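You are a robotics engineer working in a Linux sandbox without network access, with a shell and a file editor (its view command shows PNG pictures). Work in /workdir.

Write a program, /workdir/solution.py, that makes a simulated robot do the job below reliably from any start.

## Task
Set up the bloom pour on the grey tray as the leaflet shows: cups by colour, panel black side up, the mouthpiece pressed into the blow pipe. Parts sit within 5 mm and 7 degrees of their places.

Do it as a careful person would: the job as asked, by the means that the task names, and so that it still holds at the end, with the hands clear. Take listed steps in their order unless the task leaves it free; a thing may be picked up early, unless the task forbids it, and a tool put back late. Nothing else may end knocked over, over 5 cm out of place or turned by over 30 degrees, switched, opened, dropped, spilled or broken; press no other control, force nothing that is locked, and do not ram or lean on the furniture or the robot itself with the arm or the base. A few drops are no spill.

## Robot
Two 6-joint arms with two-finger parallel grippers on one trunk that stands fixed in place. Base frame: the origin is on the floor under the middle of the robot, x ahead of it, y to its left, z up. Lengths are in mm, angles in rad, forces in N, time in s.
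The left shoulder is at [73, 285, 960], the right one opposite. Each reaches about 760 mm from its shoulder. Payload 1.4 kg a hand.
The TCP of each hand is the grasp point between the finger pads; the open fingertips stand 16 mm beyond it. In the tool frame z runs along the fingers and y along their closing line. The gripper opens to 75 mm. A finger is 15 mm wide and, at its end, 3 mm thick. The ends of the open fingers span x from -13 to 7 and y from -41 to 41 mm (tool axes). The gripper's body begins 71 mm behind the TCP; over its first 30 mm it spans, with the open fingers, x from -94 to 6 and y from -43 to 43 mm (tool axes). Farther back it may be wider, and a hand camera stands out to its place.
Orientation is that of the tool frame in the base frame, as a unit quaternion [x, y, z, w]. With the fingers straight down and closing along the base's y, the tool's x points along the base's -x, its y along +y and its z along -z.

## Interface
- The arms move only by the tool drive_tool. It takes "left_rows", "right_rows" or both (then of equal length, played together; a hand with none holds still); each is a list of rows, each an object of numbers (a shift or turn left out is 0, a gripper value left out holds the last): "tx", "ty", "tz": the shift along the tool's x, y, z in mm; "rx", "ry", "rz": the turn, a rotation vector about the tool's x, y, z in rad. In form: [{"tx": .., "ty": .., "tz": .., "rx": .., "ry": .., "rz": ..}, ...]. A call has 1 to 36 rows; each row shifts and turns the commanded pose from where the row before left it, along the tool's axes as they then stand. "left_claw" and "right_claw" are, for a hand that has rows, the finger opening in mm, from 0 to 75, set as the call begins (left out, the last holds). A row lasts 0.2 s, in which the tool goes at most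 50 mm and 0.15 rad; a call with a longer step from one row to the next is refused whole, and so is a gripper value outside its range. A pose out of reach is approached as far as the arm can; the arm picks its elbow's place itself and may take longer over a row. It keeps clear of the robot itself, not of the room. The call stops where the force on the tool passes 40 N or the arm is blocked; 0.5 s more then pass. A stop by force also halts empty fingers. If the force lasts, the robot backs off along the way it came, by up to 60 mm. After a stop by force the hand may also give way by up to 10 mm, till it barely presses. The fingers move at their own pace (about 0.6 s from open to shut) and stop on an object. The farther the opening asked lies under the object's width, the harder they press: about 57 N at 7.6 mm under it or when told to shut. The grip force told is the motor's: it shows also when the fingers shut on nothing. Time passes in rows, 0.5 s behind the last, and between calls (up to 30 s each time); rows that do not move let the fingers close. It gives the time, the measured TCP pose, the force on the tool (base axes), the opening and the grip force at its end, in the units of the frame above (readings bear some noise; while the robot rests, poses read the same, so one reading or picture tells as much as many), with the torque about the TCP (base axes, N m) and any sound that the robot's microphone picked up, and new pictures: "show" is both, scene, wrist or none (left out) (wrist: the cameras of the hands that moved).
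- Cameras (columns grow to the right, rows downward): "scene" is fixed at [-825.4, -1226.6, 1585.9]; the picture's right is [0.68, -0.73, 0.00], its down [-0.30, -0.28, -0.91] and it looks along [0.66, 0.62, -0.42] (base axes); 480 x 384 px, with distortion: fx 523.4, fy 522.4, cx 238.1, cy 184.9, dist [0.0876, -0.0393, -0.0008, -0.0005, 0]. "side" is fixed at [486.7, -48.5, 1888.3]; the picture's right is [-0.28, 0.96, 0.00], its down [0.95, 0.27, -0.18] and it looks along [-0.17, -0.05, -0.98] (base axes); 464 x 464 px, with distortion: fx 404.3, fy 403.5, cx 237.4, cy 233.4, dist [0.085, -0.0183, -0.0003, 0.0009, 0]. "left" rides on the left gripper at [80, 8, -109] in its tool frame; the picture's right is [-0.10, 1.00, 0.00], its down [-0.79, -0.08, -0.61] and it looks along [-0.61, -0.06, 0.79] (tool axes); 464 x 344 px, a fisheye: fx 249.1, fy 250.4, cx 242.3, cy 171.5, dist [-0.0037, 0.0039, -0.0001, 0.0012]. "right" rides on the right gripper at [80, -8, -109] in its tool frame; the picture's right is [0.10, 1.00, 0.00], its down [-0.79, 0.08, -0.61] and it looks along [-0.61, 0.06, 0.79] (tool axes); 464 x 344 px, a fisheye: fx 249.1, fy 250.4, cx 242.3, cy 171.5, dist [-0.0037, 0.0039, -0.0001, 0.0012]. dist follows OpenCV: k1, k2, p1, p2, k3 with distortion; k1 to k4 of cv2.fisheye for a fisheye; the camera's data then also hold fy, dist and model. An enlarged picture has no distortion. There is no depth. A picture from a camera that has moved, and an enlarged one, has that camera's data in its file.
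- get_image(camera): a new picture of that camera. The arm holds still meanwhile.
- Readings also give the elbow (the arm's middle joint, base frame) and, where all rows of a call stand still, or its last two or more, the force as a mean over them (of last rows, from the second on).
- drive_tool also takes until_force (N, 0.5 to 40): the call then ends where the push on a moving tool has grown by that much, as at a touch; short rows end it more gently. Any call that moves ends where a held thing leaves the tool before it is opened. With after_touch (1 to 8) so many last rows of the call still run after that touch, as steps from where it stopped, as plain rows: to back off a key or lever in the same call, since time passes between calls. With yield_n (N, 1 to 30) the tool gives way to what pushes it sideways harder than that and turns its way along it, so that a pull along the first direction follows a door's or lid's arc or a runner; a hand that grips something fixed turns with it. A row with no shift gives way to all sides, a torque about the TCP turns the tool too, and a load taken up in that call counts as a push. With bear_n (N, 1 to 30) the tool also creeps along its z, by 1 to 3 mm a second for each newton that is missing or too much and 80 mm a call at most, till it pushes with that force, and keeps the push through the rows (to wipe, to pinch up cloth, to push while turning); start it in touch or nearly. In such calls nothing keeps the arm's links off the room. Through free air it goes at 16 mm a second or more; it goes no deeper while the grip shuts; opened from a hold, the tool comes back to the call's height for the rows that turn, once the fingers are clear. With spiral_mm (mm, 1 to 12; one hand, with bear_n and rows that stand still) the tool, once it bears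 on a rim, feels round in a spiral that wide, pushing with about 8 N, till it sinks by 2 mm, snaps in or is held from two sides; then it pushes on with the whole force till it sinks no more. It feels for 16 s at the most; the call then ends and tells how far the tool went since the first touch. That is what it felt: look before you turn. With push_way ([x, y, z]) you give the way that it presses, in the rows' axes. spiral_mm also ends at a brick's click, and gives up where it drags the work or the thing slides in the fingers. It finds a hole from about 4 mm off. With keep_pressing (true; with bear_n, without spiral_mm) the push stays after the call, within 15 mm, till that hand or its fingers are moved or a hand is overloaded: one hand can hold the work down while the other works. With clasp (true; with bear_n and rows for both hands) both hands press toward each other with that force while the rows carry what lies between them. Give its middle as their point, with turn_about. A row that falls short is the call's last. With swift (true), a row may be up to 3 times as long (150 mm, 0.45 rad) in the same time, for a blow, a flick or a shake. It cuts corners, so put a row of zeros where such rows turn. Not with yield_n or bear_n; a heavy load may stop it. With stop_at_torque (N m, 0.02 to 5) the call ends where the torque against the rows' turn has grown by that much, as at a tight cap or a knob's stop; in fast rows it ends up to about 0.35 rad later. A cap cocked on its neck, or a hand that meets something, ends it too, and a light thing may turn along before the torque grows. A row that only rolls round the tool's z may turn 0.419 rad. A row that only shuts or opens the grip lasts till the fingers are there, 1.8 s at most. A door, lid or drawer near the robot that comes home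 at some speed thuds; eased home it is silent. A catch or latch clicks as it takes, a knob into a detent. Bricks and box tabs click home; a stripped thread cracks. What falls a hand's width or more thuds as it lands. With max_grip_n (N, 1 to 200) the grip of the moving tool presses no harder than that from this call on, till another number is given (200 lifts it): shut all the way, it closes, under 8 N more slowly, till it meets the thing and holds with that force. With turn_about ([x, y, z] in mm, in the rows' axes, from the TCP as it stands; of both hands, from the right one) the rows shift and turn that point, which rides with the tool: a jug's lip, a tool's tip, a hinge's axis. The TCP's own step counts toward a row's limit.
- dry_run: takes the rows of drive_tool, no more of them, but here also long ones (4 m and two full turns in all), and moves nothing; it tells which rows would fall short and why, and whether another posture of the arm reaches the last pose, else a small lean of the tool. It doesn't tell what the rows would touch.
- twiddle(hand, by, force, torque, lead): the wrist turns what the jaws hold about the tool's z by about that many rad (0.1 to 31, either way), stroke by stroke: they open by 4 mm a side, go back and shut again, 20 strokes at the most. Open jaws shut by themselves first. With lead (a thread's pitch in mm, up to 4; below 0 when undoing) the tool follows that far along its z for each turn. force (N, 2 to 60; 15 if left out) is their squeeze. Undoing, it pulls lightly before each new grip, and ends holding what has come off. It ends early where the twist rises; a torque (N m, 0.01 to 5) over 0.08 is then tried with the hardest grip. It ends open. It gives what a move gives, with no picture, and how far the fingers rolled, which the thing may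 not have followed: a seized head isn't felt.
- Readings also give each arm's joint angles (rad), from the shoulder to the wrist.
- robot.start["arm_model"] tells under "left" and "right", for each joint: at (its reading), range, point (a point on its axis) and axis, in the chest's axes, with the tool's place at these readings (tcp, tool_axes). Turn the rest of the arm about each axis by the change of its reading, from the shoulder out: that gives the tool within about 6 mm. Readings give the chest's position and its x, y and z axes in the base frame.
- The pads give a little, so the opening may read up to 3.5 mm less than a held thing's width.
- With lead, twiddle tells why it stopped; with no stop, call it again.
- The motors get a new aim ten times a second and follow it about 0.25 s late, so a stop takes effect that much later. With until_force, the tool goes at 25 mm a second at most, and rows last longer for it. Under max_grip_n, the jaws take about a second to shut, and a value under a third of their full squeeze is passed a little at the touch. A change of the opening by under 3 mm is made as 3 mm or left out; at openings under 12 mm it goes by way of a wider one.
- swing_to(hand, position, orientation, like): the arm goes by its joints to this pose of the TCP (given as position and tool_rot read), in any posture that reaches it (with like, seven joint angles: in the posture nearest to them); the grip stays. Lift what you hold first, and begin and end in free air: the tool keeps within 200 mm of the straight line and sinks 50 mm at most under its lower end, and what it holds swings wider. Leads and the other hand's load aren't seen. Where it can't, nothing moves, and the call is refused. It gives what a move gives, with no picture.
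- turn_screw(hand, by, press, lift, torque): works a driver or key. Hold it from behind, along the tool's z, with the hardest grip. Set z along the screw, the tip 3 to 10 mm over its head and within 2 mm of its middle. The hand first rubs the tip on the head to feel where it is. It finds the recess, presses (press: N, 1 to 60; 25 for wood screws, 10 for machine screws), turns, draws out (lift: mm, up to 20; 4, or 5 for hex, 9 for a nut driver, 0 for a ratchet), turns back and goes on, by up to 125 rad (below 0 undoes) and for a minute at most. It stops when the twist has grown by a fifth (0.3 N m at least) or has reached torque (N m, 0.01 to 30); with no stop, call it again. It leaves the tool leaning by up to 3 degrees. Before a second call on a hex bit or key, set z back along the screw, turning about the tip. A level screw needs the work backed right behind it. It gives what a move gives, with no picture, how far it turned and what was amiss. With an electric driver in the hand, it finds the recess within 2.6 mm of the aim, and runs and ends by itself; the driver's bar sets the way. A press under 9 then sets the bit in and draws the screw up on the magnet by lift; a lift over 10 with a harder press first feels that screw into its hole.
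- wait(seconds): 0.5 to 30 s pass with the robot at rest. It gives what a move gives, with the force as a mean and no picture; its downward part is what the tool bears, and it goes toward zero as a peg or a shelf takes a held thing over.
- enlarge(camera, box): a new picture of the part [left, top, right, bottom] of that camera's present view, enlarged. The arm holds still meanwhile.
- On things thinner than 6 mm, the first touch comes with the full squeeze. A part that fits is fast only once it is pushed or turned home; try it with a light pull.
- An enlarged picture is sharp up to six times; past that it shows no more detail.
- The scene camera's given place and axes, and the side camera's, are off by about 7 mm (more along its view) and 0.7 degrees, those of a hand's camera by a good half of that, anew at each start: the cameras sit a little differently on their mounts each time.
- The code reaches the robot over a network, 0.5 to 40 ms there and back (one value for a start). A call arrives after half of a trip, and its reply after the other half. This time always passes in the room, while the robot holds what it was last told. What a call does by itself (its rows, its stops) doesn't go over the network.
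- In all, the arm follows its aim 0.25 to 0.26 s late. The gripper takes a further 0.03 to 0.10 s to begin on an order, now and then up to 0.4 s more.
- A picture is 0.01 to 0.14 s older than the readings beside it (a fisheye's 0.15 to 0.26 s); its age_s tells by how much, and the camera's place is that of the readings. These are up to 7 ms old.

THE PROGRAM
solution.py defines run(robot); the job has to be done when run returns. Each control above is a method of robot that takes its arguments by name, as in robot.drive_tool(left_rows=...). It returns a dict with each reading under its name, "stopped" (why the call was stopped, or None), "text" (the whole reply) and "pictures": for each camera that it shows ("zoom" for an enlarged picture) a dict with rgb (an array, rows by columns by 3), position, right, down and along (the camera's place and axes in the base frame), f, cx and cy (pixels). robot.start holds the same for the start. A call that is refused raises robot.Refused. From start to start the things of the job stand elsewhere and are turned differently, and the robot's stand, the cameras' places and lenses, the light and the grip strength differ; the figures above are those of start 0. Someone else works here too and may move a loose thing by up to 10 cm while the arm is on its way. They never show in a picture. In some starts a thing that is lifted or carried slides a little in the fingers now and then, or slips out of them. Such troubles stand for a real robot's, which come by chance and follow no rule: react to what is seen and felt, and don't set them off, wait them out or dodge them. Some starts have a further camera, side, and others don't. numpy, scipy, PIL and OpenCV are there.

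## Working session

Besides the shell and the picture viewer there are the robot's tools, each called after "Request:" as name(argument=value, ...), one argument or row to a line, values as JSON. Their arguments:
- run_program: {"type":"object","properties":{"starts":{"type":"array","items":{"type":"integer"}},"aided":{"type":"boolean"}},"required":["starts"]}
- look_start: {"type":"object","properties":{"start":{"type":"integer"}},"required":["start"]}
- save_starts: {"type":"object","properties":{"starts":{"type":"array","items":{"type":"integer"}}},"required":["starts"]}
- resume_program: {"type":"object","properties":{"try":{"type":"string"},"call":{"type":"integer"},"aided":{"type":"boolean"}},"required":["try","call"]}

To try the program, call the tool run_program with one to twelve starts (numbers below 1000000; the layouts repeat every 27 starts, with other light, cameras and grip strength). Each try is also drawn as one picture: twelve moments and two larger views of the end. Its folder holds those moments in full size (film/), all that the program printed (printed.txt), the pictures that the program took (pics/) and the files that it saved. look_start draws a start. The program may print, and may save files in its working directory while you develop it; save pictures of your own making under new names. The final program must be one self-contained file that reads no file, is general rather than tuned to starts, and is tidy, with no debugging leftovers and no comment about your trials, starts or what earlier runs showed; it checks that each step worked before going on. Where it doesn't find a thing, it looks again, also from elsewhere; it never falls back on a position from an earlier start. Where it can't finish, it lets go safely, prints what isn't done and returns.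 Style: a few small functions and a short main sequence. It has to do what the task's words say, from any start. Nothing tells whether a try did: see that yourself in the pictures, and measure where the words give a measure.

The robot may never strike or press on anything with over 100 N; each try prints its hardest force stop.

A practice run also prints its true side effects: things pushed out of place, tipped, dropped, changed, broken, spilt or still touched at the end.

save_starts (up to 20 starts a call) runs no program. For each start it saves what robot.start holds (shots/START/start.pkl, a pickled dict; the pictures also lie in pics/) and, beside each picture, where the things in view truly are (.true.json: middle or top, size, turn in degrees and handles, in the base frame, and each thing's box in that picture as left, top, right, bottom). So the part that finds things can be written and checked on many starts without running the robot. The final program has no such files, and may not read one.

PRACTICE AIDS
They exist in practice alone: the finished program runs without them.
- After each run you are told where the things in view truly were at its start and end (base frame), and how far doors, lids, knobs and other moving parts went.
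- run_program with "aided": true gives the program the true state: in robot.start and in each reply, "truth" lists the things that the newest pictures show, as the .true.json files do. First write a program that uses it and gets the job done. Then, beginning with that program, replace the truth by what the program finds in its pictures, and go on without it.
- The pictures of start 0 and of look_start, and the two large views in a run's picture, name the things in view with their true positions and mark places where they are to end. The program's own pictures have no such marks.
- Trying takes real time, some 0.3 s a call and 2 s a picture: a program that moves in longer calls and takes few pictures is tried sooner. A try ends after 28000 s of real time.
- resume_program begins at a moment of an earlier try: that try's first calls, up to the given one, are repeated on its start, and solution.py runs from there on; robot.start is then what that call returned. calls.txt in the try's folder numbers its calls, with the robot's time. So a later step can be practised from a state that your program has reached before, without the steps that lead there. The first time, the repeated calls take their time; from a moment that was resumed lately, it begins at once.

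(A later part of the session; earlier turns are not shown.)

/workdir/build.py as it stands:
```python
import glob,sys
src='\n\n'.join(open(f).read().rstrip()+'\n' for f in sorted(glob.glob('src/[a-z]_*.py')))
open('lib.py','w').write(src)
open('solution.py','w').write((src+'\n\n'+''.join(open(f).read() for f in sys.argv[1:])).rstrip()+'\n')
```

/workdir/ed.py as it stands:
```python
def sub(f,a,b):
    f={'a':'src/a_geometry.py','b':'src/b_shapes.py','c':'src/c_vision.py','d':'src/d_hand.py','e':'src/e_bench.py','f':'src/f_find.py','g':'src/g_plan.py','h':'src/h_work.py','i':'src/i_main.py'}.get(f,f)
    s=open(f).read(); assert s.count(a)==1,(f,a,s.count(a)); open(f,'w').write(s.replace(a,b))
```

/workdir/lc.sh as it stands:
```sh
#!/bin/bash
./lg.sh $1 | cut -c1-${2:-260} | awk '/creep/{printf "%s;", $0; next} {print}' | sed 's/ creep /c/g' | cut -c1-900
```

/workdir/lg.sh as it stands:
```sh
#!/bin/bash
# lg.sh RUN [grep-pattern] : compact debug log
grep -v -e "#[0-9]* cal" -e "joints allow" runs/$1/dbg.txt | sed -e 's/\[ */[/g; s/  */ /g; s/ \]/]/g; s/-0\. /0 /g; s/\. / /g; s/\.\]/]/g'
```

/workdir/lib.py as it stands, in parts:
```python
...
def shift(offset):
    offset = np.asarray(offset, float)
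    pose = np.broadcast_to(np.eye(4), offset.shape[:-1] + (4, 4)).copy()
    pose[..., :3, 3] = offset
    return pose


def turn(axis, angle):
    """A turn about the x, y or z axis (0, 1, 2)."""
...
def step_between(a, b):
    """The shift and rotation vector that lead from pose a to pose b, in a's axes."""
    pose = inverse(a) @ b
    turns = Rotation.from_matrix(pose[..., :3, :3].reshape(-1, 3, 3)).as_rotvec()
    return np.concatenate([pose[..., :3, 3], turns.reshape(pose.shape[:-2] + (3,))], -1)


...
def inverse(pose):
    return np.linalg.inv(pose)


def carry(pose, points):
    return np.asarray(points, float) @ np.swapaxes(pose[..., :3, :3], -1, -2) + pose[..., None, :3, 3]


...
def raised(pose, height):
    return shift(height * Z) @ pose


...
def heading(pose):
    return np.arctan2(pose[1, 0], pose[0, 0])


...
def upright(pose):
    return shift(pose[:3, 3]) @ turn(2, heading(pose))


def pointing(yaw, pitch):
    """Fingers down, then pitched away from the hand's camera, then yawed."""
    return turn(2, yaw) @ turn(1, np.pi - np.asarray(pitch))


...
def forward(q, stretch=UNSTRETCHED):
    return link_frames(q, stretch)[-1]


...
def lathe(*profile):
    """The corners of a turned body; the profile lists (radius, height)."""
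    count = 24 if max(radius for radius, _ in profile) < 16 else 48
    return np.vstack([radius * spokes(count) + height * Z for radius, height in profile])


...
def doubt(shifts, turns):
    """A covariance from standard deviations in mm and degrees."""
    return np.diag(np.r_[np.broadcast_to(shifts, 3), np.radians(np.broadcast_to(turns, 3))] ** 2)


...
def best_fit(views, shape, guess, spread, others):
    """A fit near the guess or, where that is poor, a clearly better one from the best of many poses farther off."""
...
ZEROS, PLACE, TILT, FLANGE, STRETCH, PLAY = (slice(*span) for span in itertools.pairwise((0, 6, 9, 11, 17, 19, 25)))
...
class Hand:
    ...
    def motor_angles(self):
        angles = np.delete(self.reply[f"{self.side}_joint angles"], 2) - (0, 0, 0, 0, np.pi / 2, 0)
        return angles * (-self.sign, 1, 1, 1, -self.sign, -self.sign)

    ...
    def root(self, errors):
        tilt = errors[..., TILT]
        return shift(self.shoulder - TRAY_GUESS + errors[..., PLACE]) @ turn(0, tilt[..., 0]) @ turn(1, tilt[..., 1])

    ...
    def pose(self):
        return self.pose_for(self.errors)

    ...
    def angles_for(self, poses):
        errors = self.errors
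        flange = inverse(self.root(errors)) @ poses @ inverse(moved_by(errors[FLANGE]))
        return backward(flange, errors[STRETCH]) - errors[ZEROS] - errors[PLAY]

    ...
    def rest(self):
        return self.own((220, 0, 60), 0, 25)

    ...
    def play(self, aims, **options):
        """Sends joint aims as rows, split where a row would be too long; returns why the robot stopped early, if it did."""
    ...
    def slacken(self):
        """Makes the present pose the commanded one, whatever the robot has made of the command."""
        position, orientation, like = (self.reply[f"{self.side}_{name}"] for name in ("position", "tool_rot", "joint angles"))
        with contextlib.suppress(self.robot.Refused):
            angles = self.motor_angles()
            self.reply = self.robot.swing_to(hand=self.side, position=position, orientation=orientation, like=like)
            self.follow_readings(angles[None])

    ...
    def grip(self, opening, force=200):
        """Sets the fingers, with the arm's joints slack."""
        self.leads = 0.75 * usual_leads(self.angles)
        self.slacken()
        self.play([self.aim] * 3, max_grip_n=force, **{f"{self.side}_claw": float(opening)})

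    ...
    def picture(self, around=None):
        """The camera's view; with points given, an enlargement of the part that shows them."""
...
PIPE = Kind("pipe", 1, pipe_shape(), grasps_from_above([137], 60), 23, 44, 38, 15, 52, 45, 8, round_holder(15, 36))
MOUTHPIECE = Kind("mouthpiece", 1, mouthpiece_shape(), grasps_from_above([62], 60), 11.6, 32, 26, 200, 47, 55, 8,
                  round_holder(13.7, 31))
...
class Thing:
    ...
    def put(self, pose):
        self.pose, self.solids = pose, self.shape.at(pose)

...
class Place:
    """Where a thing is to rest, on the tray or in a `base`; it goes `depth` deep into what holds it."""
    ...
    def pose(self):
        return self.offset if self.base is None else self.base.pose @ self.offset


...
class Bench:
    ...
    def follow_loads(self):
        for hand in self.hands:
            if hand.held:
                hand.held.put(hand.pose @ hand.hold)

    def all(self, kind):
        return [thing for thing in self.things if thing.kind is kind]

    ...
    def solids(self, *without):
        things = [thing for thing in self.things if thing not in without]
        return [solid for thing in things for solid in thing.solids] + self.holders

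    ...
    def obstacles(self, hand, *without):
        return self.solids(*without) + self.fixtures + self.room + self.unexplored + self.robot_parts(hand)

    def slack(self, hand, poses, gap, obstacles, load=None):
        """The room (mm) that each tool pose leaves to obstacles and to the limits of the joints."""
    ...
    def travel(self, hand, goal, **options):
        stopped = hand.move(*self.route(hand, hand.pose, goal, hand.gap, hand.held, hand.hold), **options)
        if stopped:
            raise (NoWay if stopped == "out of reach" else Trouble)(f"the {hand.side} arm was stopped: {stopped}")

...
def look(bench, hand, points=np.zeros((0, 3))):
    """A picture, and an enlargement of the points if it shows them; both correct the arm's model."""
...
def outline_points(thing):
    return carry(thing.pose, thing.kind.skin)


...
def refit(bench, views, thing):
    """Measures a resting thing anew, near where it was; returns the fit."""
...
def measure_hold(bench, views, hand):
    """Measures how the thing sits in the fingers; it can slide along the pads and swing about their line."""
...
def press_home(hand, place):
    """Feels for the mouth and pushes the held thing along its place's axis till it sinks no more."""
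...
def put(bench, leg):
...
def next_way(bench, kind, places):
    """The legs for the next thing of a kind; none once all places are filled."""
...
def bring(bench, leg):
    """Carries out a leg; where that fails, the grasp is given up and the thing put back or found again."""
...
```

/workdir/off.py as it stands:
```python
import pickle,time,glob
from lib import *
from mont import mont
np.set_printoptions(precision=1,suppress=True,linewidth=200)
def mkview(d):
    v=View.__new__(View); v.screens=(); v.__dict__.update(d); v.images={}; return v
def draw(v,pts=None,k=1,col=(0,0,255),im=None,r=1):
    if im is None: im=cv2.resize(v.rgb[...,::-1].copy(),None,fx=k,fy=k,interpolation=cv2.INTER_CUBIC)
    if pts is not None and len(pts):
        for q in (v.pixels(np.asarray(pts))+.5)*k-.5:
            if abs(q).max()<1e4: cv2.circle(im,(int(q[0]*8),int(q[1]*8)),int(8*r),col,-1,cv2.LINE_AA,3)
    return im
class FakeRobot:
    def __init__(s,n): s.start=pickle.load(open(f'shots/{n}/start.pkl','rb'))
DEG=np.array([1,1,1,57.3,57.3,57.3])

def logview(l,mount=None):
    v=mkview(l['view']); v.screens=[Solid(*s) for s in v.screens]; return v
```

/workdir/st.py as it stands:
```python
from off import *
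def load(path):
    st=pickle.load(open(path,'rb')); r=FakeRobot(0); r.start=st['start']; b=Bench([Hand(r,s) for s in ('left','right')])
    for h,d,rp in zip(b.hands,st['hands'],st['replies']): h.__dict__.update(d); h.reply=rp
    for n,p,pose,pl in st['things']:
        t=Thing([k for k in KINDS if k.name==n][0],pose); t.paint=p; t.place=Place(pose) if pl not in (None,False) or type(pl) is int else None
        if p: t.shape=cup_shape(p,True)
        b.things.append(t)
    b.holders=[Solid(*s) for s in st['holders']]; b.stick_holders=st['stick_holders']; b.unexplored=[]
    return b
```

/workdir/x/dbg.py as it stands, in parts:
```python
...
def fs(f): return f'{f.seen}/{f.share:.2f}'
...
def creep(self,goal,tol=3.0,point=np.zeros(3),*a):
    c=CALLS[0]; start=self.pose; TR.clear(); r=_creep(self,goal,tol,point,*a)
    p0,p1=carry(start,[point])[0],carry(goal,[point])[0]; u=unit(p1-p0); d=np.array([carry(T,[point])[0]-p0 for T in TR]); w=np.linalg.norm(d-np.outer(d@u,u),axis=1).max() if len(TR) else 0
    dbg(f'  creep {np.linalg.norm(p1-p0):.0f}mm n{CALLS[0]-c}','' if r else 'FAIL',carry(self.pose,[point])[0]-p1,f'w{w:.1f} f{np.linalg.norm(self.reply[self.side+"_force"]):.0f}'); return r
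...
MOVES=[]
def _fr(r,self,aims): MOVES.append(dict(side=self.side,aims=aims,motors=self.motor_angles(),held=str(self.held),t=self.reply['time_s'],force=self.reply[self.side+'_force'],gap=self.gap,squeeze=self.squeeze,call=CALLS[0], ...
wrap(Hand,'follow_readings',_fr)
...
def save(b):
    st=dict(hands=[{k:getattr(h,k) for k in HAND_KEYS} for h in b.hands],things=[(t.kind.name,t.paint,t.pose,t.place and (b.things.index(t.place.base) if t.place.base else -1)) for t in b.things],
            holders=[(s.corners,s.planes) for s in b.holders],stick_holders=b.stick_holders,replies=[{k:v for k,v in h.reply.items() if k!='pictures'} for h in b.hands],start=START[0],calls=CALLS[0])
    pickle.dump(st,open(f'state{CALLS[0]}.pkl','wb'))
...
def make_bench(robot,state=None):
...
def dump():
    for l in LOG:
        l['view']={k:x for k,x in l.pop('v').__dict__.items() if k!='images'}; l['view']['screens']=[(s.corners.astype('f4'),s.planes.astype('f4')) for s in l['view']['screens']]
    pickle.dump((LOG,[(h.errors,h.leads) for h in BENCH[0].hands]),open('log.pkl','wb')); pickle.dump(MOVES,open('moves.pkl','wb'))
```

Request:
run_program(
  starts=[0,1,3,6],
  aided=true,
)

```text
start 0: the program ran to its end; ended at 155 s after 98 calls; force stops 0; side effects: none; picture: runs/042_start0/film.png
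truly, at the start (base frame, mm): stand pot middle [472.0, 236.0, 759.0], turned -101.0 degrees; stand pot middle [442.0, 362.0, 759.0], turned 180.0 degrees; primed oval panel middle [267.0, 302.0, 787.0], turned -90.0 degrees; mixing stick middle [483.0, -195.0, 794.0], turned 0.0 degrees; lidded black paint cup middle [292.0, -308.0, 754.0], turned -90.0 degrees; lidded white paint cup middle [220.0, -404.0, 754.0], turned -76.0 degrees; stand pot middle [387.0, -300.0, 759.0], turned -80.0 degrees; lidded pink paint cup middle [217.0, -308.0, 754.0], turned -90.0 degrees; mixing stick middle [483.0, -318.0, 794.0], turned 0.0 degrees; mixing stick middle [483.0, -236.0, 794.0], turned 0.0 degrees; lidded yellow paint cup middle [217.0, -228.0, 754.0], turned -90.0 degrees; mixing stick middle [483.0, -359.0, 794.0], turned 0.0 degrees; lidded purple paint cup middle [292.0, -228.0, 754.0], turned -90.0 degrees; activator bottle middle [326.0, -403.0, 771.0], turned -24.0 degrees; short blow pipe middle [377.0, -395.0, 802.0], turned 180.0 degrees; mixing stick middle [483.0, -277.0, 794.0], turned 0.0 degrees
truly, at the end (base frame, mm): stand pot middle [472.0, 236.0, 759.0], turned -101.0 degrees; stand pot middle [442.0, 362.0, 759.0], turned 180.0 degrees; primed oval panel middle [267.0, 302.0, 787.0], turned -90.0 degrees; mixing stick middle [483.0, -195.0, 794.0], turned 0.0 degrees; lidded black paint cup middle [292.0, -308.0, 754.0], turned -90.0 degrees; lidded white paint cup middle [220.0, -404.0, 754.0], turned -76.0 degrees; stand pot middle [387.0, -300.0, 759.0], turned -80.0 degrees; lidded pink paint cup middle [217.0, -308.0, 754.0], turned -90.0 degrees; mixing stick middle [483.0, -318.0, 794.0], turned 0.0 degrees; mixing stick middle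 [483.0, -236.0, 794.0], turned 0.0 degrees; lidded yellow paint cup middle [217.0, -228.0, 754.0], turned -90.0 degrees; mixing stick middle [483.0, -359.0, 794.0], turned 0.0 degrees; lidded purple paint cup middle [292.0, -228.0, 754.0], turned -90.0 degrees; activator bottle middle [326.0, -403.0, 771.0], turned -24.0 degrees; short blow pipe middle [378.0, -135.0, 807.0], turned -170.0 degrees; mixing stick middle [483.0, -277.0, 794.0], turned 0.0 degrees
Traceback (most recent call last):
  File "solution.py", line 1739, in new
    r=old(*a,**k); after(r,*a,**k); return r
  File "solution.py", line 1665, in next_way
    return choose(bench, pairs) if pairs else []
           ~~~~~~^^^^^^^^^^^^^^
  File "solution.py", line 1515, in choose
    raise Trouble(f"no way to bring the {pairs[0][0]} to its place")
<run_path>.Trouble: no way to bring the mouthpiece to its place
real 351

start 1: the program ran to its end; ended at 344 s after 248 calls; force stops 0; side effects: none; picture: runs/042_start1/film.png
truly, at the start (base frame, mm): stand pot middle [542.0, 387.0, 759.0], turned -130.0 degrees; stand pot middle [567.0, 525.0, 759.0], turned 175.0 degrees; primed oval panel middle [367.0, 452.0, 787.0], turned -90.0 degrees; mixing stick middle [583.0, -45.0, 794.0], turned 0.0 degrees; lidded black paint cup middle [392.0, -158.0, 754.0], turned -90.0 degrees; lidded white paint cup middle [317.0, -238.0, 754.0], turned -90.0 degrees; stand pot middle [487.0, -150.0, 759.0], turned -80.0 degrees; lidded pink paint cup middle [317.0, -158.0, 754.0], turned -90.0 degrees; mixing stick middle [583.0, -168.0, 794.0], turned 0.0 degrees; mixing stick middle [583.0, -86.0, 794.0], turned 0.0 degrees; lidded yellow paint cup middle [317.0, -78.0, 754.0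], turned -90.0 degrees; mixing stick middle [583.0, -209.0, 794.0], turned 0.0 degrees; lidded purple paint cup middle [392.0, -78.0, 754.0], turned -90.0 degrees; activator bottle middle [487.0, -63.0, 771.0], turned 91.0 degrees; short blow pipe middle [477.0, -245.0, 802.0], turned 180.0 degrees; mixing stick middle [583.0, -127.0, 794.0], turned 0.0 degrees
truly, at the end (base frame, mm): stand pot middle [540.0, 400.0, 759.0], turned -126.0 degrees; stand pot middle [567.0, 525.0, 759.0], turned 175.0 degrees; primed oval panel middle [367.0, 452.0, 787.0], turned -90.0 degrees; mixing stick middle [584.0, -45.0, 794.0], turned 0.0 degrees; lidded black paint cup middle [392.0, -158.0, 754.0], turned -90.0 degrees; lidded white paint cup middle [317.0, -238.0, 754.0], turned -90.0 degrees; stand pot middle [487.0, -150.0, 759.0], turned -80.0 degrees; lidded pink paint cup middle [317.0, -158.0, 754.0], turned -90.0 degrees; mixing stick middle [584.0, -168.0, 794.0], turned 0.0 degrees; mixing stick middle [584.0, -86.0, 794.0], turned 0.0 degrees; lidded yellow paint cup middle [317.0, -78.0, 754.0], turned -90.0 degrees; mixing stick middle [584.0, -209.0, 794.0], turned 0.0 degrees; lidded purple paint cup middle [392.0, -78.0, 754.0], turned -90.0 degrees; activator bottle middle [487.0, -63.0, 771.0], turned 91.0 degrees; short blow pipe middle [530.0, 52.0, 807.0], turned -82.0 degrees; mixing stick middle [584.0, -127.0, 794.0], turned 0.0 degrees
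1, 0.32, 6.09] [] | pipe 91/0.49 [  36.3 -130.6    4.3] 3.9 mp 70/0.78 [-0.  -0.  -0.1 -0.  -0.2  0. ] rel [  3.1  -4.4 131.8] [array([481.,  18., 807.])]
slack t 228.1 read [  9.8 -12.3   4.1] 4.9 F [-2.4, -0.4, 2.3] [] | pipe 97/0.52 [  36.5 -130.8    4.8] 3.7 mp 69/0.78 [ 0.1 -0.  -0.1 -0.  -0.1  0. ] rel [  3.5  -4.7 131.7] [array([481.,  18., 807.])]
bear12 t 233.8 read [ 19.2 -26.9   2. ] 10.4 F [-2.04, -1.4, 8.39] [] | pipe 61/0.29 [  36.  -129.6    7.2] 6.1 mp 65/0.74 [ 0.2 -0.  -0.1 -0.   0.3  0. ] rel [  3.1 -30.7 125.7] [array([492.,  25., 807.])]
slack t 235.4 read [ 17.1 -27.5   1.2] 10.2 F [-1.1, -1.3, 3.0] [] | pipe 56/0.29 [  34.2 -129.7   17.7] 11.9 mp 64/0.73 [ 0.2 -0.  -0.1  0.   0.3 -0. ] rel [ 14.9 -51.1 107. ] [array([492.,  25., 807.])]
bear20 t 241.0 read [ 40.2 -61.6   4.3] 22.4 F [-2.66, -2.22, 9.42] [] | pipe 78/0.51 [  36.3 -133.1   12.5] 12.2 mp 53/0.60 [ 2.4 -0.2 -1.1 -0.4  3.5  0.5] rel [ 61.7 -60.  106.4] [array([517.,  42., 807.])]
slack t 242.7 read [ 36.4 -57.9   0.1] 19.1 F [-2.4, -2.1, 2.9] [] | pipe 65/0.38 [  36.7 -132.3   21.9] 6.7 mp 58/0.66 [ 1.4 -0.  -1.1  0.1  1.7 -0.4] rel [ 48.8 -51.  107.4] [array([517.,  42., 807.])]
bear30 t 248.4 read [ 54.7 -83.8   3.1] 29.6 F [-2.88, -2.46, 8.31] [] | pipe 63/0.46 [  36.  -130.3    3.7] 0.6 mp 21/0.44 [ 0.4 -0.9  1.1 -0.3  0.9  0.4] rel [ 52.  -87.7 131.4] [array([535.,  54., 807.])]
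slack t 250.0 read [ 52.3 -87.8   4.7] 29.3 F [-1.6, -1.7, 2.4] [] | pipe 70/0.51 [  36.1 -130.5    4.2] 0.3 mp 21/0.46 [-0.  -0.1  0.  -0.   0.1  0. ] rel [ 51.7 -87.8 132.5] [array([535.,  54., 807.])]
True
pull t 255.6 read [ 51.9 -86.7  10.7] 28.7 F [-0.4, -0.1, -2.7] [] | pipe 65/0.44 [  36.  -130.6    6. ] 1.0 mp 31/0.53 [-0.  -0.5  0.3 -0.1  2.4  0.1] rel [ 50.6 -86.4 133. ] [array([535.,  54., 807.])]
True
back t 263.3 read [ 49.5 -86.    1.1] 26.5 F [-2.7, 0.1, 6.6] [] | pipe 64/0.47 [  36.1 -130.6    3.4] 0.2 mp 25/0.60 [ 0.3  0.2 -0.1  0.2  2.5 -0.6] rel [ 47.8 -83.7 129.1] [array([536.,  54., 807.])]
Traceback (most recent call last):
  File "solution.py", line 1641, in put
    relocate(bench, thing)
    ~~~~~~~~^^^^^^^^^^^^^^
  File "solution.py", line 1780, in relocate
    def relocate(b,t): dbg(f'  RELOCATE {t}'); _relocate(b,t); dbg(f'  found {t}',t.pose[:3,3])
                                               ~~~~~~~~~^^^^^
  File "solution.py", line 1403, in relocate
    raise Lost(f"the {thing} was not found again")
<run_path>.Lost: the mouthpiece was not found again
real 788

start 3: the program ran to its end; ended at 163 s after 104 calls; force stops 0; side effects: none; picture: runs/042_start3/film.png
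truly, at the start (base frame, mm): stand pot middle [492.0, 237.0, 759.0], turned -130.0 degrees; stand pot middle [492.0, 362.0, 759.0], turned 180.0 degrees; primed oval panel middle [317.0, 302.0, 787.0], turned -90.0 degrees; mixing stick middle [533.0, -195.0, 794.0], turned 0.0 degrees; lidded black paint cup middle [342.0, -308.0, 754.0], turned -90.0 degrees; lidded white paint cup middle [272.0, -411.0, 754.0], turned -5.0 degrees; stand pot middle [437.0, -300.0, 759.0], turned -80.0 degrees; lidded pink paint cup middle [267.0, -308.0, 754.0], turned -90.0 degrees; mixing stick middle [533.0, -318.0, 794.0], turned 0.0 degrees; mixing stick middle [533.0, -236.0, 794.0], turned 0.0 degrees; lidded yellow paint cup middle [267.0, -228.0, 754.0], turned -90.0 degrees; mixing stick middle [533.0, -359.0, 794.0], turned 0.0 degrees; lidded purple paint cup middle [342.0, -228.0, 754.0], turned -90.0 degrees; activator bottle middle [339.0, -405.0, 771.0], turned 118.0 degrees; short blow pipe middle [427.0, -395.0, 802.0], turned 180.0 degrees; mixing stick middle [533.0, -277.0, 794.0], turned 0.0 degrees
truly, at the end (base frame, mm): stand pot middle [492.0, 237.0, 759.0], turned -130.0 degrees; stand pot middle [492.0, 362.0, 759.0], turned 180.0 degrees; primed oval panel middle [317.0, 302.0, 787.0], turned -90.0 degrees; mixing stick middle [533.0, -195.0, 794.0], turned 0.0 degrees; lidded black paint cup middle [342.0, -308.0, 754.0], turned -90.0 degrees; lidded white paint cup middle [272.0, -411.0, 754.0], turned -5.0 degrees; stand pot middle [437.0, -300.0, 759.0], turned -80.0 degrees; lidded pink paint cup middle [267.0, -308.0, 754.0], turned -90.0 degrees; mixing stick middle [533.0, -318.0, 794.0], turned 0.0 degrees; mixing stick middle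 [533.0, -236.0, 794.0], turned 0.0 degrees; lidded yellow paint cup middle [267.0, -228.0, 754.0], turned -90.0 degrees; mixing stick middle [533.0, -359.0, 794.0], turned 0.0 degrees; lidded purple paint cup middle [342.0, -228.0, 754.0], turned -90.0 degrees; activator bottle middle [339.0, -405.0, 771.0], turned 118.0 degrees; short blow pipe middle [426.0, -136.0, 807.0], turned 133.0 degrees; mixing stick middle [533.0, -277.0, 794.0], turned 0.0 degrees
Traceback (most recent call last):
  File "solution.py", line 1739, in new
    r=old(*a,**k); after(r,*a,**k); return r
  File "solution.py", line 1665, in next_way
    return choose(bench, pairs) if pairs else []
           ~~~~~~^^^^^^^^^^^^^^
  File "solution.py", line 1515, in choose
    raise Trouble(f"no way to bring the {pairs[0][0]} to its place")
<run_path>.Trouble: no way to bring the mouthpiece to its place
real 377

start 6: the program ran to its end; ended at 160 s after 100 calls; force stops 0; side effects: none; picture: runs/042_start6/film.png
truly, at the start (base frame, mm): stand pot middle [542.0, 337.0, 759.0], turned -130.0 degrees; stand pot middle [522.0, 477.0, 759.0], turned 73.0 degrees; primed oval panel middle [367.0, 402.0, 787.0], turned -90.0 degrees; mixing stick middle [583.0, -95.0, 794.0], turned 0.0 degrees; lidded black paint cup middle [392.0, -208.0, 754.0], turned -90.0 degrees; lidded white paint cup middle [293.0, -272.0, 754.0], turned 92.0 degrees; stand pot middle [485.0, -179.0, 759.0], turned -11.0 degrees; lidded pink paint cup middle [305.0, -200.0, 754.0], turned -17.0 degrees; mixing stick middle [583.0, -218.0, 794.0], turned 0.0 degrees; mixing stick middle [583.0, -136.0, 794.0], turned 0.0 degrees; lidded yellow paint cup middle [317.0, -128.0, 754.0],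 turned -90.0 degrees; mixing stick middle [583.0, -259.0, 794.0], turned 0.0 degrees; lidded purple paint cup middle [392.0, -128.0, 754.0], turned -90.0 degrees; activator bottle middle [422.0, -288.0, 771.0], turned 22.0 degrees; short blow pipe middle [477.0, -295.0, 802.0], turned 180.0 degrees; mixing stick middle [583.0, -177.0, 794.0], turned 0.0 degrees
truly, at the end (base frame, mm): stand pot middle [542.0, 337.0, 759.0], turned -130.0 degrees; stand pot middle [522.0, 477.0, 759.0], turned 73.0 degrees; primed oval panel middle [367.0, 402.0, 787.0], turned -90.0 degrees; mixing stick middle [583.0, -95.0, 794.0], turned 0.0 degrees; lidded black paint cup middle [392.0, -208.0, 754.0], turned -90.0 degrees; lidded white paint cup middle [293.0, -272.0, 754.0], turned 92.0 degrees; stand pot middle [485.0, -179.0, 759.0], turned -11.0 degrees; lidded pink paint cup middle [305.0, -200.0, 754.0], turned -17.0 degrees; mixing stick middle [583.0, -218.0, 794.0], turned 0.0 degrees; mixing stick middle [583.0, -136.0, 794.0], turned 0.0 degrees; lidded yellow paint cup middle [317.0, -128.0, 754.0], turned -90.0 degrees; mixing stick middle [583.0, -259.0, 794.0], turned 0.0 degrees; lidded purple paint cup middle [392.0, -128.0, 754.0], turned -90.0 degrees; activator bottle middle [422.0, -288.0, 771.0], turned 22.0 degrees; short blow pipe middle [477.0, -34.0, 807.0], turned -84.0 degrees; mixing stick middle [583.0, -177.0, 794.0], turned 0.0 degrees
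Traceback (most recent call last):
  File "solution.py", line 1739, in new
    r=old(*a,**k); after(r,*a,**k); return r
  File "solution.py", line 1665, in next_way
    return choose(bench, pairs) if pairs else []
           ~~~~~~^^^^^^^^^^^^^^
  File "solution.py", line 1515, in choose
    raise Trouble(f"no way to bring the {pairs[0][0]} to its place")
<run_path>.Trouble: no way to bring the mouthpiece to its place
real 373
```

```bash
cd /workdir && head -7 runs/042_start1/printed.txt | cut -c1-250; ./lc.sh 042_start1 | grep -A6 "== .*mouthpiece" | cut -c1-400; sed -n '175,190p' runs/042_start1/calls.txt | tr '\n' ';'; ls runs/042_start1/state*
```

```text
before t 208.0 read [ 1.7 -0.7 19.8] 0.5 F [-0.4, -0.6, 2.0] [] | pipe 91/0.52 [  36.1 -130.4    3.9] 0.3 mp 110/0.83 [ 0.1 -0.  -0.1 -0.  -0.3 -0. ] rel [  1.5   0.5 148.6] [array([478.,  16., 807.])]
True
in t 211.7 read [ 2.3 -0.4  7.9] 0.7 F [0.8, 0.2, 2.9] [] | pipe 93/0.52 [  36.1 -130.6    4.4] 0.4 mp 74/0.80 [ 0.1 -0.  -0.2  0.  -0.1 -0. ] rel [  1.   -0.3 135.6] [array([477.,  16., 807.])]
False
in2 t 221.2 read [ 5.6 -3.7  0.7] 1.8 F [-1.73, -0.73, 6.13] [] | pipe 100/0.55 [  36.3 -130.8    4.5] 2.6 mp 71/0.79 [ 0.  -0.  -0.1 -0.  -0.2 -0. ] rel [  1.1  -1.4 131.2] [array([479.,  18., 807.])]
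bear6 t 226.6 read [ 10.9 -10.9   3.4] 4.6 F [0.41, 0.32, 6.09] [] | pipe 91/0.49 [  36.3 -130.6    4.3] 3.9 mp 70/0.78 [-0.  -0.  -0.1 -0.  -0.2  0. ] rel [  3.1  -4.4 131.8] [array([481.,  18., 807.])]
slack t 228.1 read [  9.8 -12.3   4.1] 4.9 F [-2.4, -0.4, 2.3] [] | pipe 97/0.52 [  36.5 -130.8    4.8] 3.7 mp 69/0.78 [ 0.1 -0.  -0.1 -0.  -0.1  0. ] rel [  3.5  -4.7 131.7] [array([481.,  18., 807.])]
== call 96 t364 right mouthpiece [109.5 -399.8] -> [35.9 -131.1 132.7] cost 19 yaw -15 pitch 50 h 62
 grip 32 -> 31.9 0.1N z 294.7
 #28 refit mouthpiece 139/0.72 [0.4 -0.7 -0.3 -0.3 0.1 -0.4] -> [109.9 -400.5 -0.6] yaw 0 lean 0.3
c5mm n2 [2.1 1.8 1.8] w3.2 f6;c50mm n9 [-0.1 0.4 -0.4] w5.1 f7; #29 refit mouthpiece 56/0.76 [1.2 0 0.2 0.4 1 -0.9] -> [111.1 -400.5 -0.4] yaw -1 lean 1.1
c3mm n2 [0 1 0.5] w2.0 f6; grip 0 -> 10.1 51.6N z 62.1
 took 10.1 51.6N z 62
c35mm n6 [1 0.3 0.6] w1.1 f5; #31 refit pipe 105/0.58 [0.4 -0.4 -0.1 -0.2 -0.1 0.2] -> [36.4 -130.6 4.7] yaw 89 lean 0.3
175 235.4 s swing_to;176 235.4 s get_image;177 235.5 s enlarge;178 236.1 s get_image;179 236.8 s swing_to;180 241.0 s drive_tool;181 241.0 s get_image;182 241.1 s enlarge;183 241.9 s get_image;184 242.7 s swing_to;185 242.7 s get_image;186 242.8 s enlarge;187 243.5 s get_image;188 244.3 s swing_to;189 248.4 s drive_tool;190 248.5 s get_image;runs/042_start1/state36.pkl
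runs/042_start1/state96.pkl
```

View /workdir/runs/042_start1/film.png

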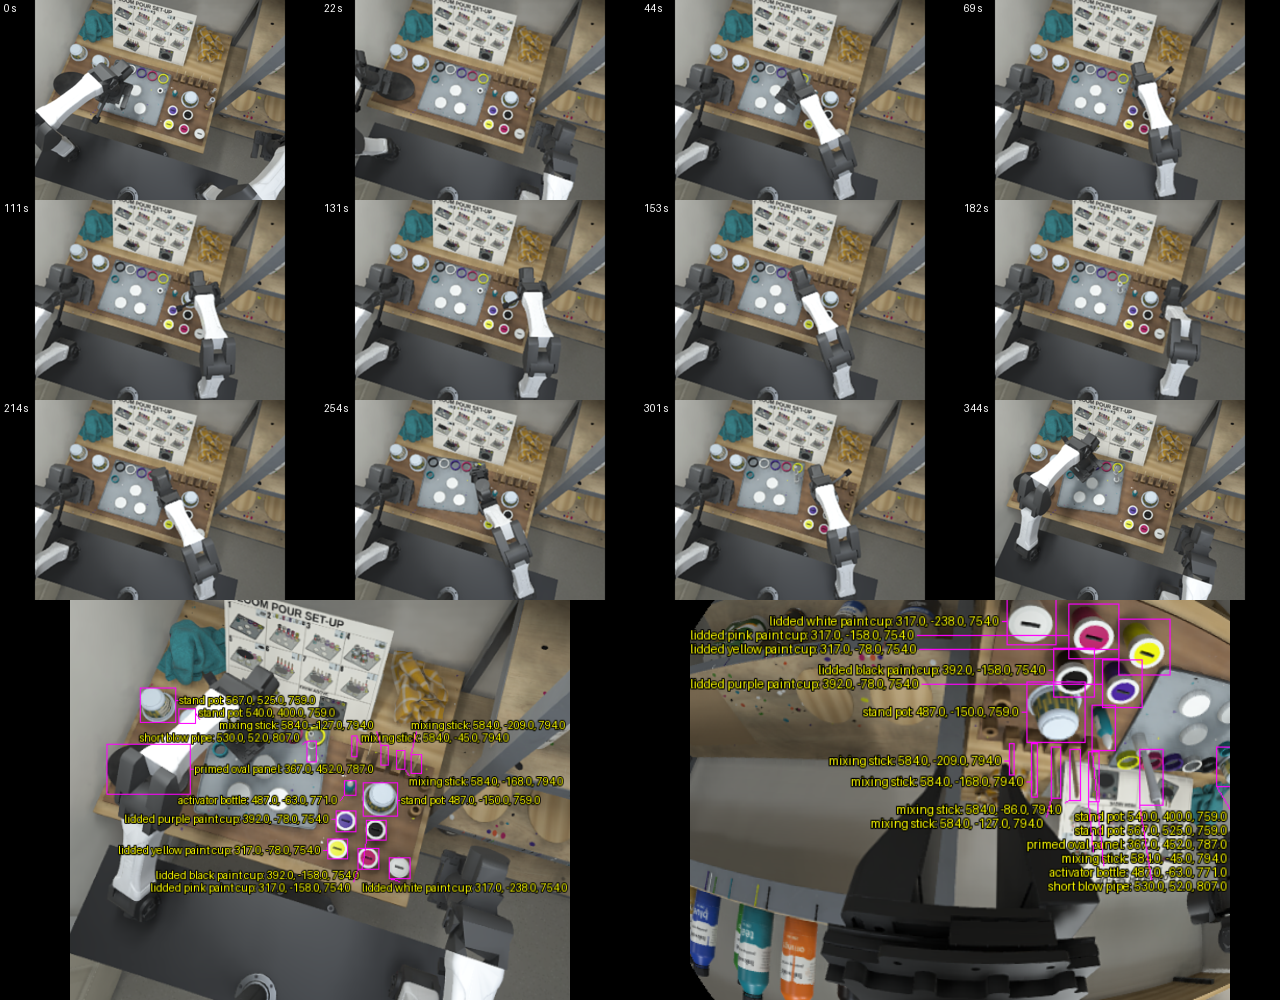

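```bash
cd /workdir && cat > ks.py <<'E'
import pickle,sys,numpy as np
from lib import *
np.set_printoptions(precision=2,suppress=True,linewidth=200)
def jac(q):
    T=forward(q+1e-5*np.eye(7,6)); S=step_between(T[6],T[:6])/1e-5; R=T[6,:3,:3]
    return np.r_[R@S[:,:3].T/1000,R@S[:,3:].T]
for run in sys.argv[1:]:
  M=pickle.load(open(f'runs/{run}/moves.pkl','rb'))
  for side in('left','right'):
    A=[];b=[]
    for m in M:
        if m['side']!=side or m['stopped'] or len(m['aims'])!=2+1: continue
        d=m['aims'][-1]-m['motors']
        G=np.linalg.inv(jac(m['motors']).T)[:3]
        A.append(np.c_[-G*d,G]); b.append(m['force'])
    if len(A)<20: continue
    A=np.vstack(A); b=np.concatenate(b); w=np.ones(len(b))
    for _ in range(5):
        x=np.linalg.lstsq(A*w[:,None],b*w,rcond=None)[0]; r=b-A@x; w=1/np.hypot(1,r/1)
    print(run,side,len(b)//3,'K',x[:6],'bias',x[6:],'res',np.median(abs(r)).round(2),b.std().round(2))
E
python ks.py 040_start9 028_start9 028_start0 042_start1
```

```text
040_start9 left 110 K [12.51 29.62 23.57  2.85  6.48 -3.71] bias [-0.3  -0.23 -0.27 -0.31  0.34  0.36] res 0.75 2.44
040_start9 right 474 K [40.06 32.28 26.68  6.34  2.54  5.44] bias [ 0.44 -0.17 -0.2  -0.22 -0.35 -0.36] res 0.88 4.28
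028_start9 left 164 K [34.01 33.59 31.4   7.12  2.23  8.14] bias [ 0.91  0.59  0.5   0.55 -0.28 -0.93] res 0.77 3.22
028_start9 right 195 K [36.82 29.03 18.23  7.62 -3.75  5.97] bias [-2.17 -0.19 -0.26 -0.29  0.82  1.98] res 0.91 3.37
028_start0 right 69 K [29.31 34.54 27.31  5.14 -7.38  7.74] bias [ 0.27 -0.35 -0.67 -0.55 -0.11 -0.31] res 0.64 3.12
042_start1 right 98 K [42.37 40.72 33.55  4.29 -5.96 13.39] bias [-0.53  0.06  0.05  0.06  0.46  0.4 ] res 0.51 2.97
```

```bash
cd /workdir && sed -i "s/squeeze=self.squeeze,call/squeeze=self.squeeze,torque=self.reply[self.side+'_wrist_torque'],call/" x/dbg.py && cat > pp.py <<'E'
from st import *
b0=load('runs/041_start9/state1206.pkl'); b=b0
K=np.array([40,35,30,7,7,7.])
mp,=b.all(MOUTHPIECE); pipe,=b.all(PIPE); rest=pipe.pose@shift(131*Z); mp.put(rest)
base=[h.errors.copy() for h in b.hands]
for dx,dy in((0,0),(0,50),(50,0),(50,50),(100,100),(100,150)):
  for h,e in zip(b.hands,base):
    h.errors=e.copy(); h.errors[PLACE]+=(50-dx,50-dy,0)
  out=[]
  for h in b.hands:
   G=[(z,p,y) for z in(50,62) for p in range(-20,61,5) for y in range(0,360,15)]
   T=np.array([rest@shift(z*Z)@pointing(np.radians(y),np.radians(p)) for z,p,y in G])
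   ob=b.obstacles(h,mp,pipe); s=np.minimum(b.slack(h,T,26,ob),b.slack(h,T@shift(-45*Z),26,ob)); q=h.angles_for(T)
   tip=carry(inverse(T),[rest[:3,3]])
   J=np.array([(h.root(h.errors)@forward(q+1e-5*np.eye(6)[j])-h.root(h.errors)@forward(q))[:,2,3]/1e-5/1000 for j in range(6)]).T
   d=J/K*10; c=np.where(s>3,np.abs(d[:,3:]).max(1),9); i=c.argmin(); out.append(f'{h.side} {G[i]} s{s[i]:.0f} '+str(np.round(d[i]*100).astype(int)))
  print((dx,dy),' | '.join(out))
E
python pp.py
```

```text
(0, 0) left (50, 25, 60) s5 [  0 -15 -10  -7  -2   0] | right (50, 10, 120) s16 [  0 -10  -8  -1   0   0]
(0, 50) left (50, 20, 0) s7 [  0 -14  -9  -3   1   0] | right (50, 10, 120) s16 [  0 -10  -8  -1  -1   0]
(50, 0) left (50, 35, 75) s5 [  0 -16 -11 -10  -5   0] | right (50, 10, 120) s16 [  0 -11  -8  -1   0   0]
(50, 50) left (50, 25, 75) s4 [  0 -15 -10  -6  -3   0] | right (50, 10, 120) s16 [  0 -12  -9  -1   0   0]
(100, 100) left (50, 25, 75) s5 [  0 -15 -10  -7  -2   0] | right (50, 15, 75) s3 [  0 -14  -9  -3  -1   0]
(100, 150) left (50, 20, 90) s5 [  0 -14  -9  -3  -2   0] | right (50, 25, 75) s4 [  0 -14 -10  -6   3   0]
```

```bash
cd /workdir && cat > x/s4.py <<'E'
KS=np.array([80,80,80,10,10,10.]); ROWS=[]
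def truth(h):
    r=h.robot.get_image(camera=h.side); return [np.round(o['centre'],1) for o in r['truth'] if 'pipe' in o['name'] or 'mouth' in o['name']]
def state(h,pipe,start,tag,see=True):
    b=BENCH[0]; b.follow_loads(); r=h.reply; txt=[l for l in r['text'].split('\n') if 'heard' in l or 'went' in l]
    f=r.get(h.side+'_mean force',r[h.side+'_force']); ROWS.append((h.aim,h.motor_angles(),f,r[h.side+'_wrist_torque']))
    d=inverse(start)@h.pose; rot=Rotation.from_matrix(h.pose[:3,:3]@start[:3,:3].T).as_rotvec()*57.3
    print(tag,(h.pose-start)[:3,3],rot,'F',np.array(f),txt or '',r['stopped'] or '',end=' ')
    if see:
        v=[h.picture(np.vstack([outline_points(h.held),carry(pipe.pose,lathe((12,125),(12,146)))]))]
        f=best_fit(v,pipe.shape,pipe.pose,doubt((2,2,5),(1.5,1.5,1)),b.solids(pipe)+b.fixtures); g=measure_hold(b,v,h)
        print('| pipe',fs(f),carry(f.pose,[146*Z])[0],'mp',fs(g),g.step[:3],'rel',(inverse(f.pose)@h.held.pose)[:3,3],*truth(h),end='')
    print()
def press(bench):
    b=bench; mp,=b.all(MOUTHPIECE); pipe,=b.all(PIPE); rest=upright(mp.pose); best=[]
    for h in b.hands:
        G=np.array([shift(50*Z)@pointing(np.radians(y),np.radians(p)) for p in range(0,41,5) for y in range(0,360,15)]); T=rest@G
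        ob=b.obstacles(h,mp,pipe); s=np.minimum(b.slack(h,T,26,ob),b.slack(h,T@shift(-55*Z),26,ob)); q=h.angles_for(T)
        J=np.array([(forward(q+1e-5*np.eye(6)[j])-forward(q))[:,2,3]/1e-5 for j in range(6)]).T
        c=np.where(s>3,np.abs(J[:,3:]).max(1)+60/(abs(s)+2)*3,999); i=c.argmin(); best.append((c[i],h,G[i],J[i]))
    c,h,G,J=min(best,key=lambda e:e[0]); print(h.side,round(c),J)
    h.grip(32); b.travel(h,upright(mp.pose)@G@shift(-55*Z)); v=look(b,h,outline_points(mp)); refit(b,v,mp); refit(b,v,pipe)
    goal=lambda: shift(carry(mp.pose,[50*Z])[0])@turn(2,heading(rest))@shift(-50*Z)@G
    h.creep(goal(),1.5); v=[h.picture(outline_points(mp))]; refit(b,v,mp); h.creep(goal(),1); h.grip(0)
    h.held,h.hold=mp,inverse(h.pose)@mp.pose; start=h.pose; save(b); print('call',CALLS[0]); ramp(h,pipe,start)
def ramp(h,pipe,start):
    state(h,pipe,start,'0'); trim=0
    for f in (2,4,6,8,10,12,14,16,18,20,22,24,26,28):
        wanted=h.angles_for(raised(start,(h.pose-start)[2,3])); trim=trim+0.6*(wanted-h.angles)
        J=(forward(wanted+1e-5*np.eye(6))-forward(wanted))[:,2,3]/1e-5/1000
        aim=wanted+trim-f*J/KS
        s=h.play([*np.linspace(h.aim,aim,3)[1:],aim,aim]); state(h,pipe,start,f,f%4==0)
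        if s or np.linalg.norm((h.pose-start)[:2,3])>6: break
    h.play([*np.linspace(h.aim,h.motor_angles(),5)[1:]]); h.slacken(); state(h,pipe,start,'slack')
    print(h.creep(raised(start,4),1.5)); state(h,pipe,start,'pull'); pickle.dump(ROWS,open('rows.pkl','wb'))
def run(robot):
    bench=make_bench(robot,'/workdir/runs/042_start1/state96.pkl')
    try:
        pipe,=bench.all(PIPE); bring(bench,next_way(bench,MOUTHPIECE,[Place(shift(134*Z),12,0.6,pipe)])[0]); press(bench)
    except Exception: traceback.print_exc(limit=-3)
    finally: dump(); print('real',round(time.time()-T0))
E
python - <<'E'
from ed import sub
sub('h','''        if kind is MOUTHPIECE and place.base and press_home(hand, place):
            break
''','')
E
python build.py x/dbg.py x/s4.py
```

```text
(no output)
```

Request:
resume_program(
  try="042_start1",
  call=96,
  aided=true,
)

```text
start 1: the program ran to its end; ended at 284 s after 129 calls; force stops 0; side effects: bs tube is still touched; picture: runs/043_start1/film.png
truly, at the start (base frame, mm): stand pot middle [542.0, 387.0, 759.0], turned -130.0 degrees; stand pot middle [567.0, 525.0, 759.0], turned 175.0 degrees; primed oval panel middle [367.0, 452.0, 787.0], turned -90.0 degrees; mixing stick middle [583.0, -45.0, 794.0], turned 0.0 degrees; lidded black paint cup middle [392.0, -158.0, 754.0], turned -90.0 degrees; lidded white paint cup middle [317.0, -238.0, 754.0], turned -90.0 degrees; stand pot middle [487.0, -150.0, 759.0], turned -80.0 degrees; lidded pink paint cup middle [317.0, -158.0, 754.0], turned -90.0 degrees; mixing stick middle [583.0, -168.0, 794.0], turned 0.0 degrees; mixing stick middle [583.0, -86.0, 794.0], turned 0.0 degrees; lidded yellow paint cup middle [317.0, -78.0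, 754.0], turned -90.0 degrees; mixing stick middle [583.0, -209.0, 794.0], turned 0.0 degrees; lidded purple paint cup middle [392.0, -78.0, 754.0], turned -90.0 degrees; activator bottle middle [487.0, -63.0, 771.0], turned 91.0 degrees; short blow pipe middle [477.0, -245.0, 802.0], turned 180.0 degrees; mixing stick middle [583.0, -127.0, 794.0], turned 0.0 degrees
truly, at the end (base frame, mm): stand pot middle [542.0, 387.0, 759.0], turned -130.0 degrees; stand pot middle [567.0, 525.0, 759.0], turned 175.0 degrees; primed oval panel middle [367.0, 452.0, 787.0], turned -90.0 degrees; mixing stick middle [583.0, -45.0, 794.0], turned 0.0 degrees; lidded black paint cup middle [392.0, -158.0, 754.0], turned -90.0 degrees; lidded white paint cup middle [317.0, -238.0, 754.0], turned -90.0 degrees; stand pot middle [487.0, -150.0, 759.0], turned -80.0 degrees; lidded pink paint cup middle [317.0, -158.0, 754.0], turned -90.0 degrees; mixing stick middle [583.0, -168.0, 794.0], turned 0.0 degrees; mixing stick middle [583.0, -86.0, 794.0], turned 0.0 degrees; lidded yellow paint cup middle [317.0, -78.0, 754.0], turned -90.0 degrees; mixing stick middle [583.0, -209.0, 794.0], turned 0.0 degrees; lidded purple paint cup middle [392.0, -78.0, 754.0], turned -90.0 degrees; activator bottle middle [487.0, -63.0, 771.0], turned 91.0 degrees; short blow pipe middle [476.0, 15.0, 812.0], turned -90.0 degrees; mixing stick middle [583.0, -127.0, 794.0], turned 0.0 degrees
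left 53 [   0.  -484.7 -289.2  -38.    12.6    0.7]
call 181
0 [0. 0. 0.] [0. 0. 0.] F [-1.   0.4  0.1]   | pipe 48/0.62 [  29.3 -123.6  158.3] mp 21/0.75 [ 1.3 -1.9  0. ] rel [ -5.3  -4.4 121.5] [474.  15. 807.]
2 [ 1.4 -0.9 -0.1] [-0.2 -0.3 -0. ] F [ 5.5 -3.6  4.4]   
4 [ 0.2 -0.1 -0.2] [-0. -0. -0.] F [-0.9  0.2  3.7]   | pipe 28/0.31 [  35.3 -131.3  151.1] mp 17/0.57 [ 0.1 -0.4  0.1] rel [  1.4   0.3 128.9] [474.  15. 807.]
6 [ 0.2 -0.1 -1.2] [0. 0. 0.] F [ 5.5 -3.1  8. ]   
8 [-0.9  0.6 -2.8] [0.2 0.3 0. ] F [ 3.5 -2.   9.9]   | pipe 28/0.46 [  23.9 -132.2  164.6] mp 14/0.54 [-0. -0.  0.] rel [  3.3  -6.4 112. ] [474.  15. 807.]
10 [ 0.5  0.1 -3.7] [ 0.1 -0.1  0. ] F [ 1.2 -0.3 10.1] ['heard: snap']  
12 [-0.3  0.6 -4.8] [0.2 0.1 0. ] F [ 3.6 -2.1 13.4]   | pipe 34/0.49 [  50.1 -118.4  139.3] mp 14/0.54 [ 0.1 -0.3  0. ] rel [ -9.9  14.9 134.3] [474.  15. 807.]
14 [-0.2  0.6 -5.1] [ 0.1 -0.1  0. ] F [ 3.7 -1.9 15.1]   
16 [-0.4  0.7 -5.1] [ 0.1 -0.1  0. ] F [-4.2  3.1 13. ]   | pipe 36/0.50 [  50.5 -120.7  137.1] mp 13/0.50 [ 0.2 -0.2  0. ] rel [ -7.9  15.3 136.3] [474.  15. 807.]
18 [-0.7  1.3 -6.1] [0.3 0.1 0.1] F [-4.5  3.  14.8]   
20 [-0.3  1.1 -6. ] [0.3 0.  0.1] F [-1.2  1.1 18.7]   | pipe 27/0.40 [  49.7 -117.4  138. ] mp 18/0.69 [ 0.  0. -0.] rel [-10.3  14.5 134.3] [474.  15. 807.]
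22 [-0.6  1.3 -7. ] [0.4 0.2 0.1] F [-3.5  2.4 19.4]   
24 [-1.1  1.6 -8.5] [0.5 0.4 0.1] F [ 0.7 -0.1 23.1]   | pipe 22/0.37 [  50.  -123.3  134.5] mp 18/0.75 [ 0.1 -0.1  0. ] rel [ -4.1  15.9 135.9] [474.  15. 807.]
26 [-1.2  1.7 -9.2] [0.5 0.4 0.1] F [ 1.9 -0.5 26.4]   
28 [ -1.4   1.9 -11.7] [0.5 0.3 0.1] F [ 1.9 -0.4 28. ]   | pipe 18/0.26 [  34.  -128.6  155.3] mp 14/0.67 [-0.1  0.2 -0. ] rel [  1.3   1.2 113.2] [474.  14. 807.]
slack [ 1.9  0.2 -1.6] [-0.2 -1.1  0.1] F [ 2.7 -1.   1.3]   | pipe 41/0.67 [  32.1 -131.2  150.9] mp 18/0.60 [ 0.3 -0.3 -0. ] rel [  1.6  -5.1 127.7] [475.  15. 807.]
True
pull [ 2.7 -0.4  4.1] [ 0.  -0.7  0. ] F [ 9.5 -5.6  1.2]   | pipe 45/0.68 [  33.1 -132.9  156.4] mp 18/0.55 [ 0.3 -0.3 -0. ] rel [  2.7  -5.  128. ] [476.  15. 812.]
real 496
```

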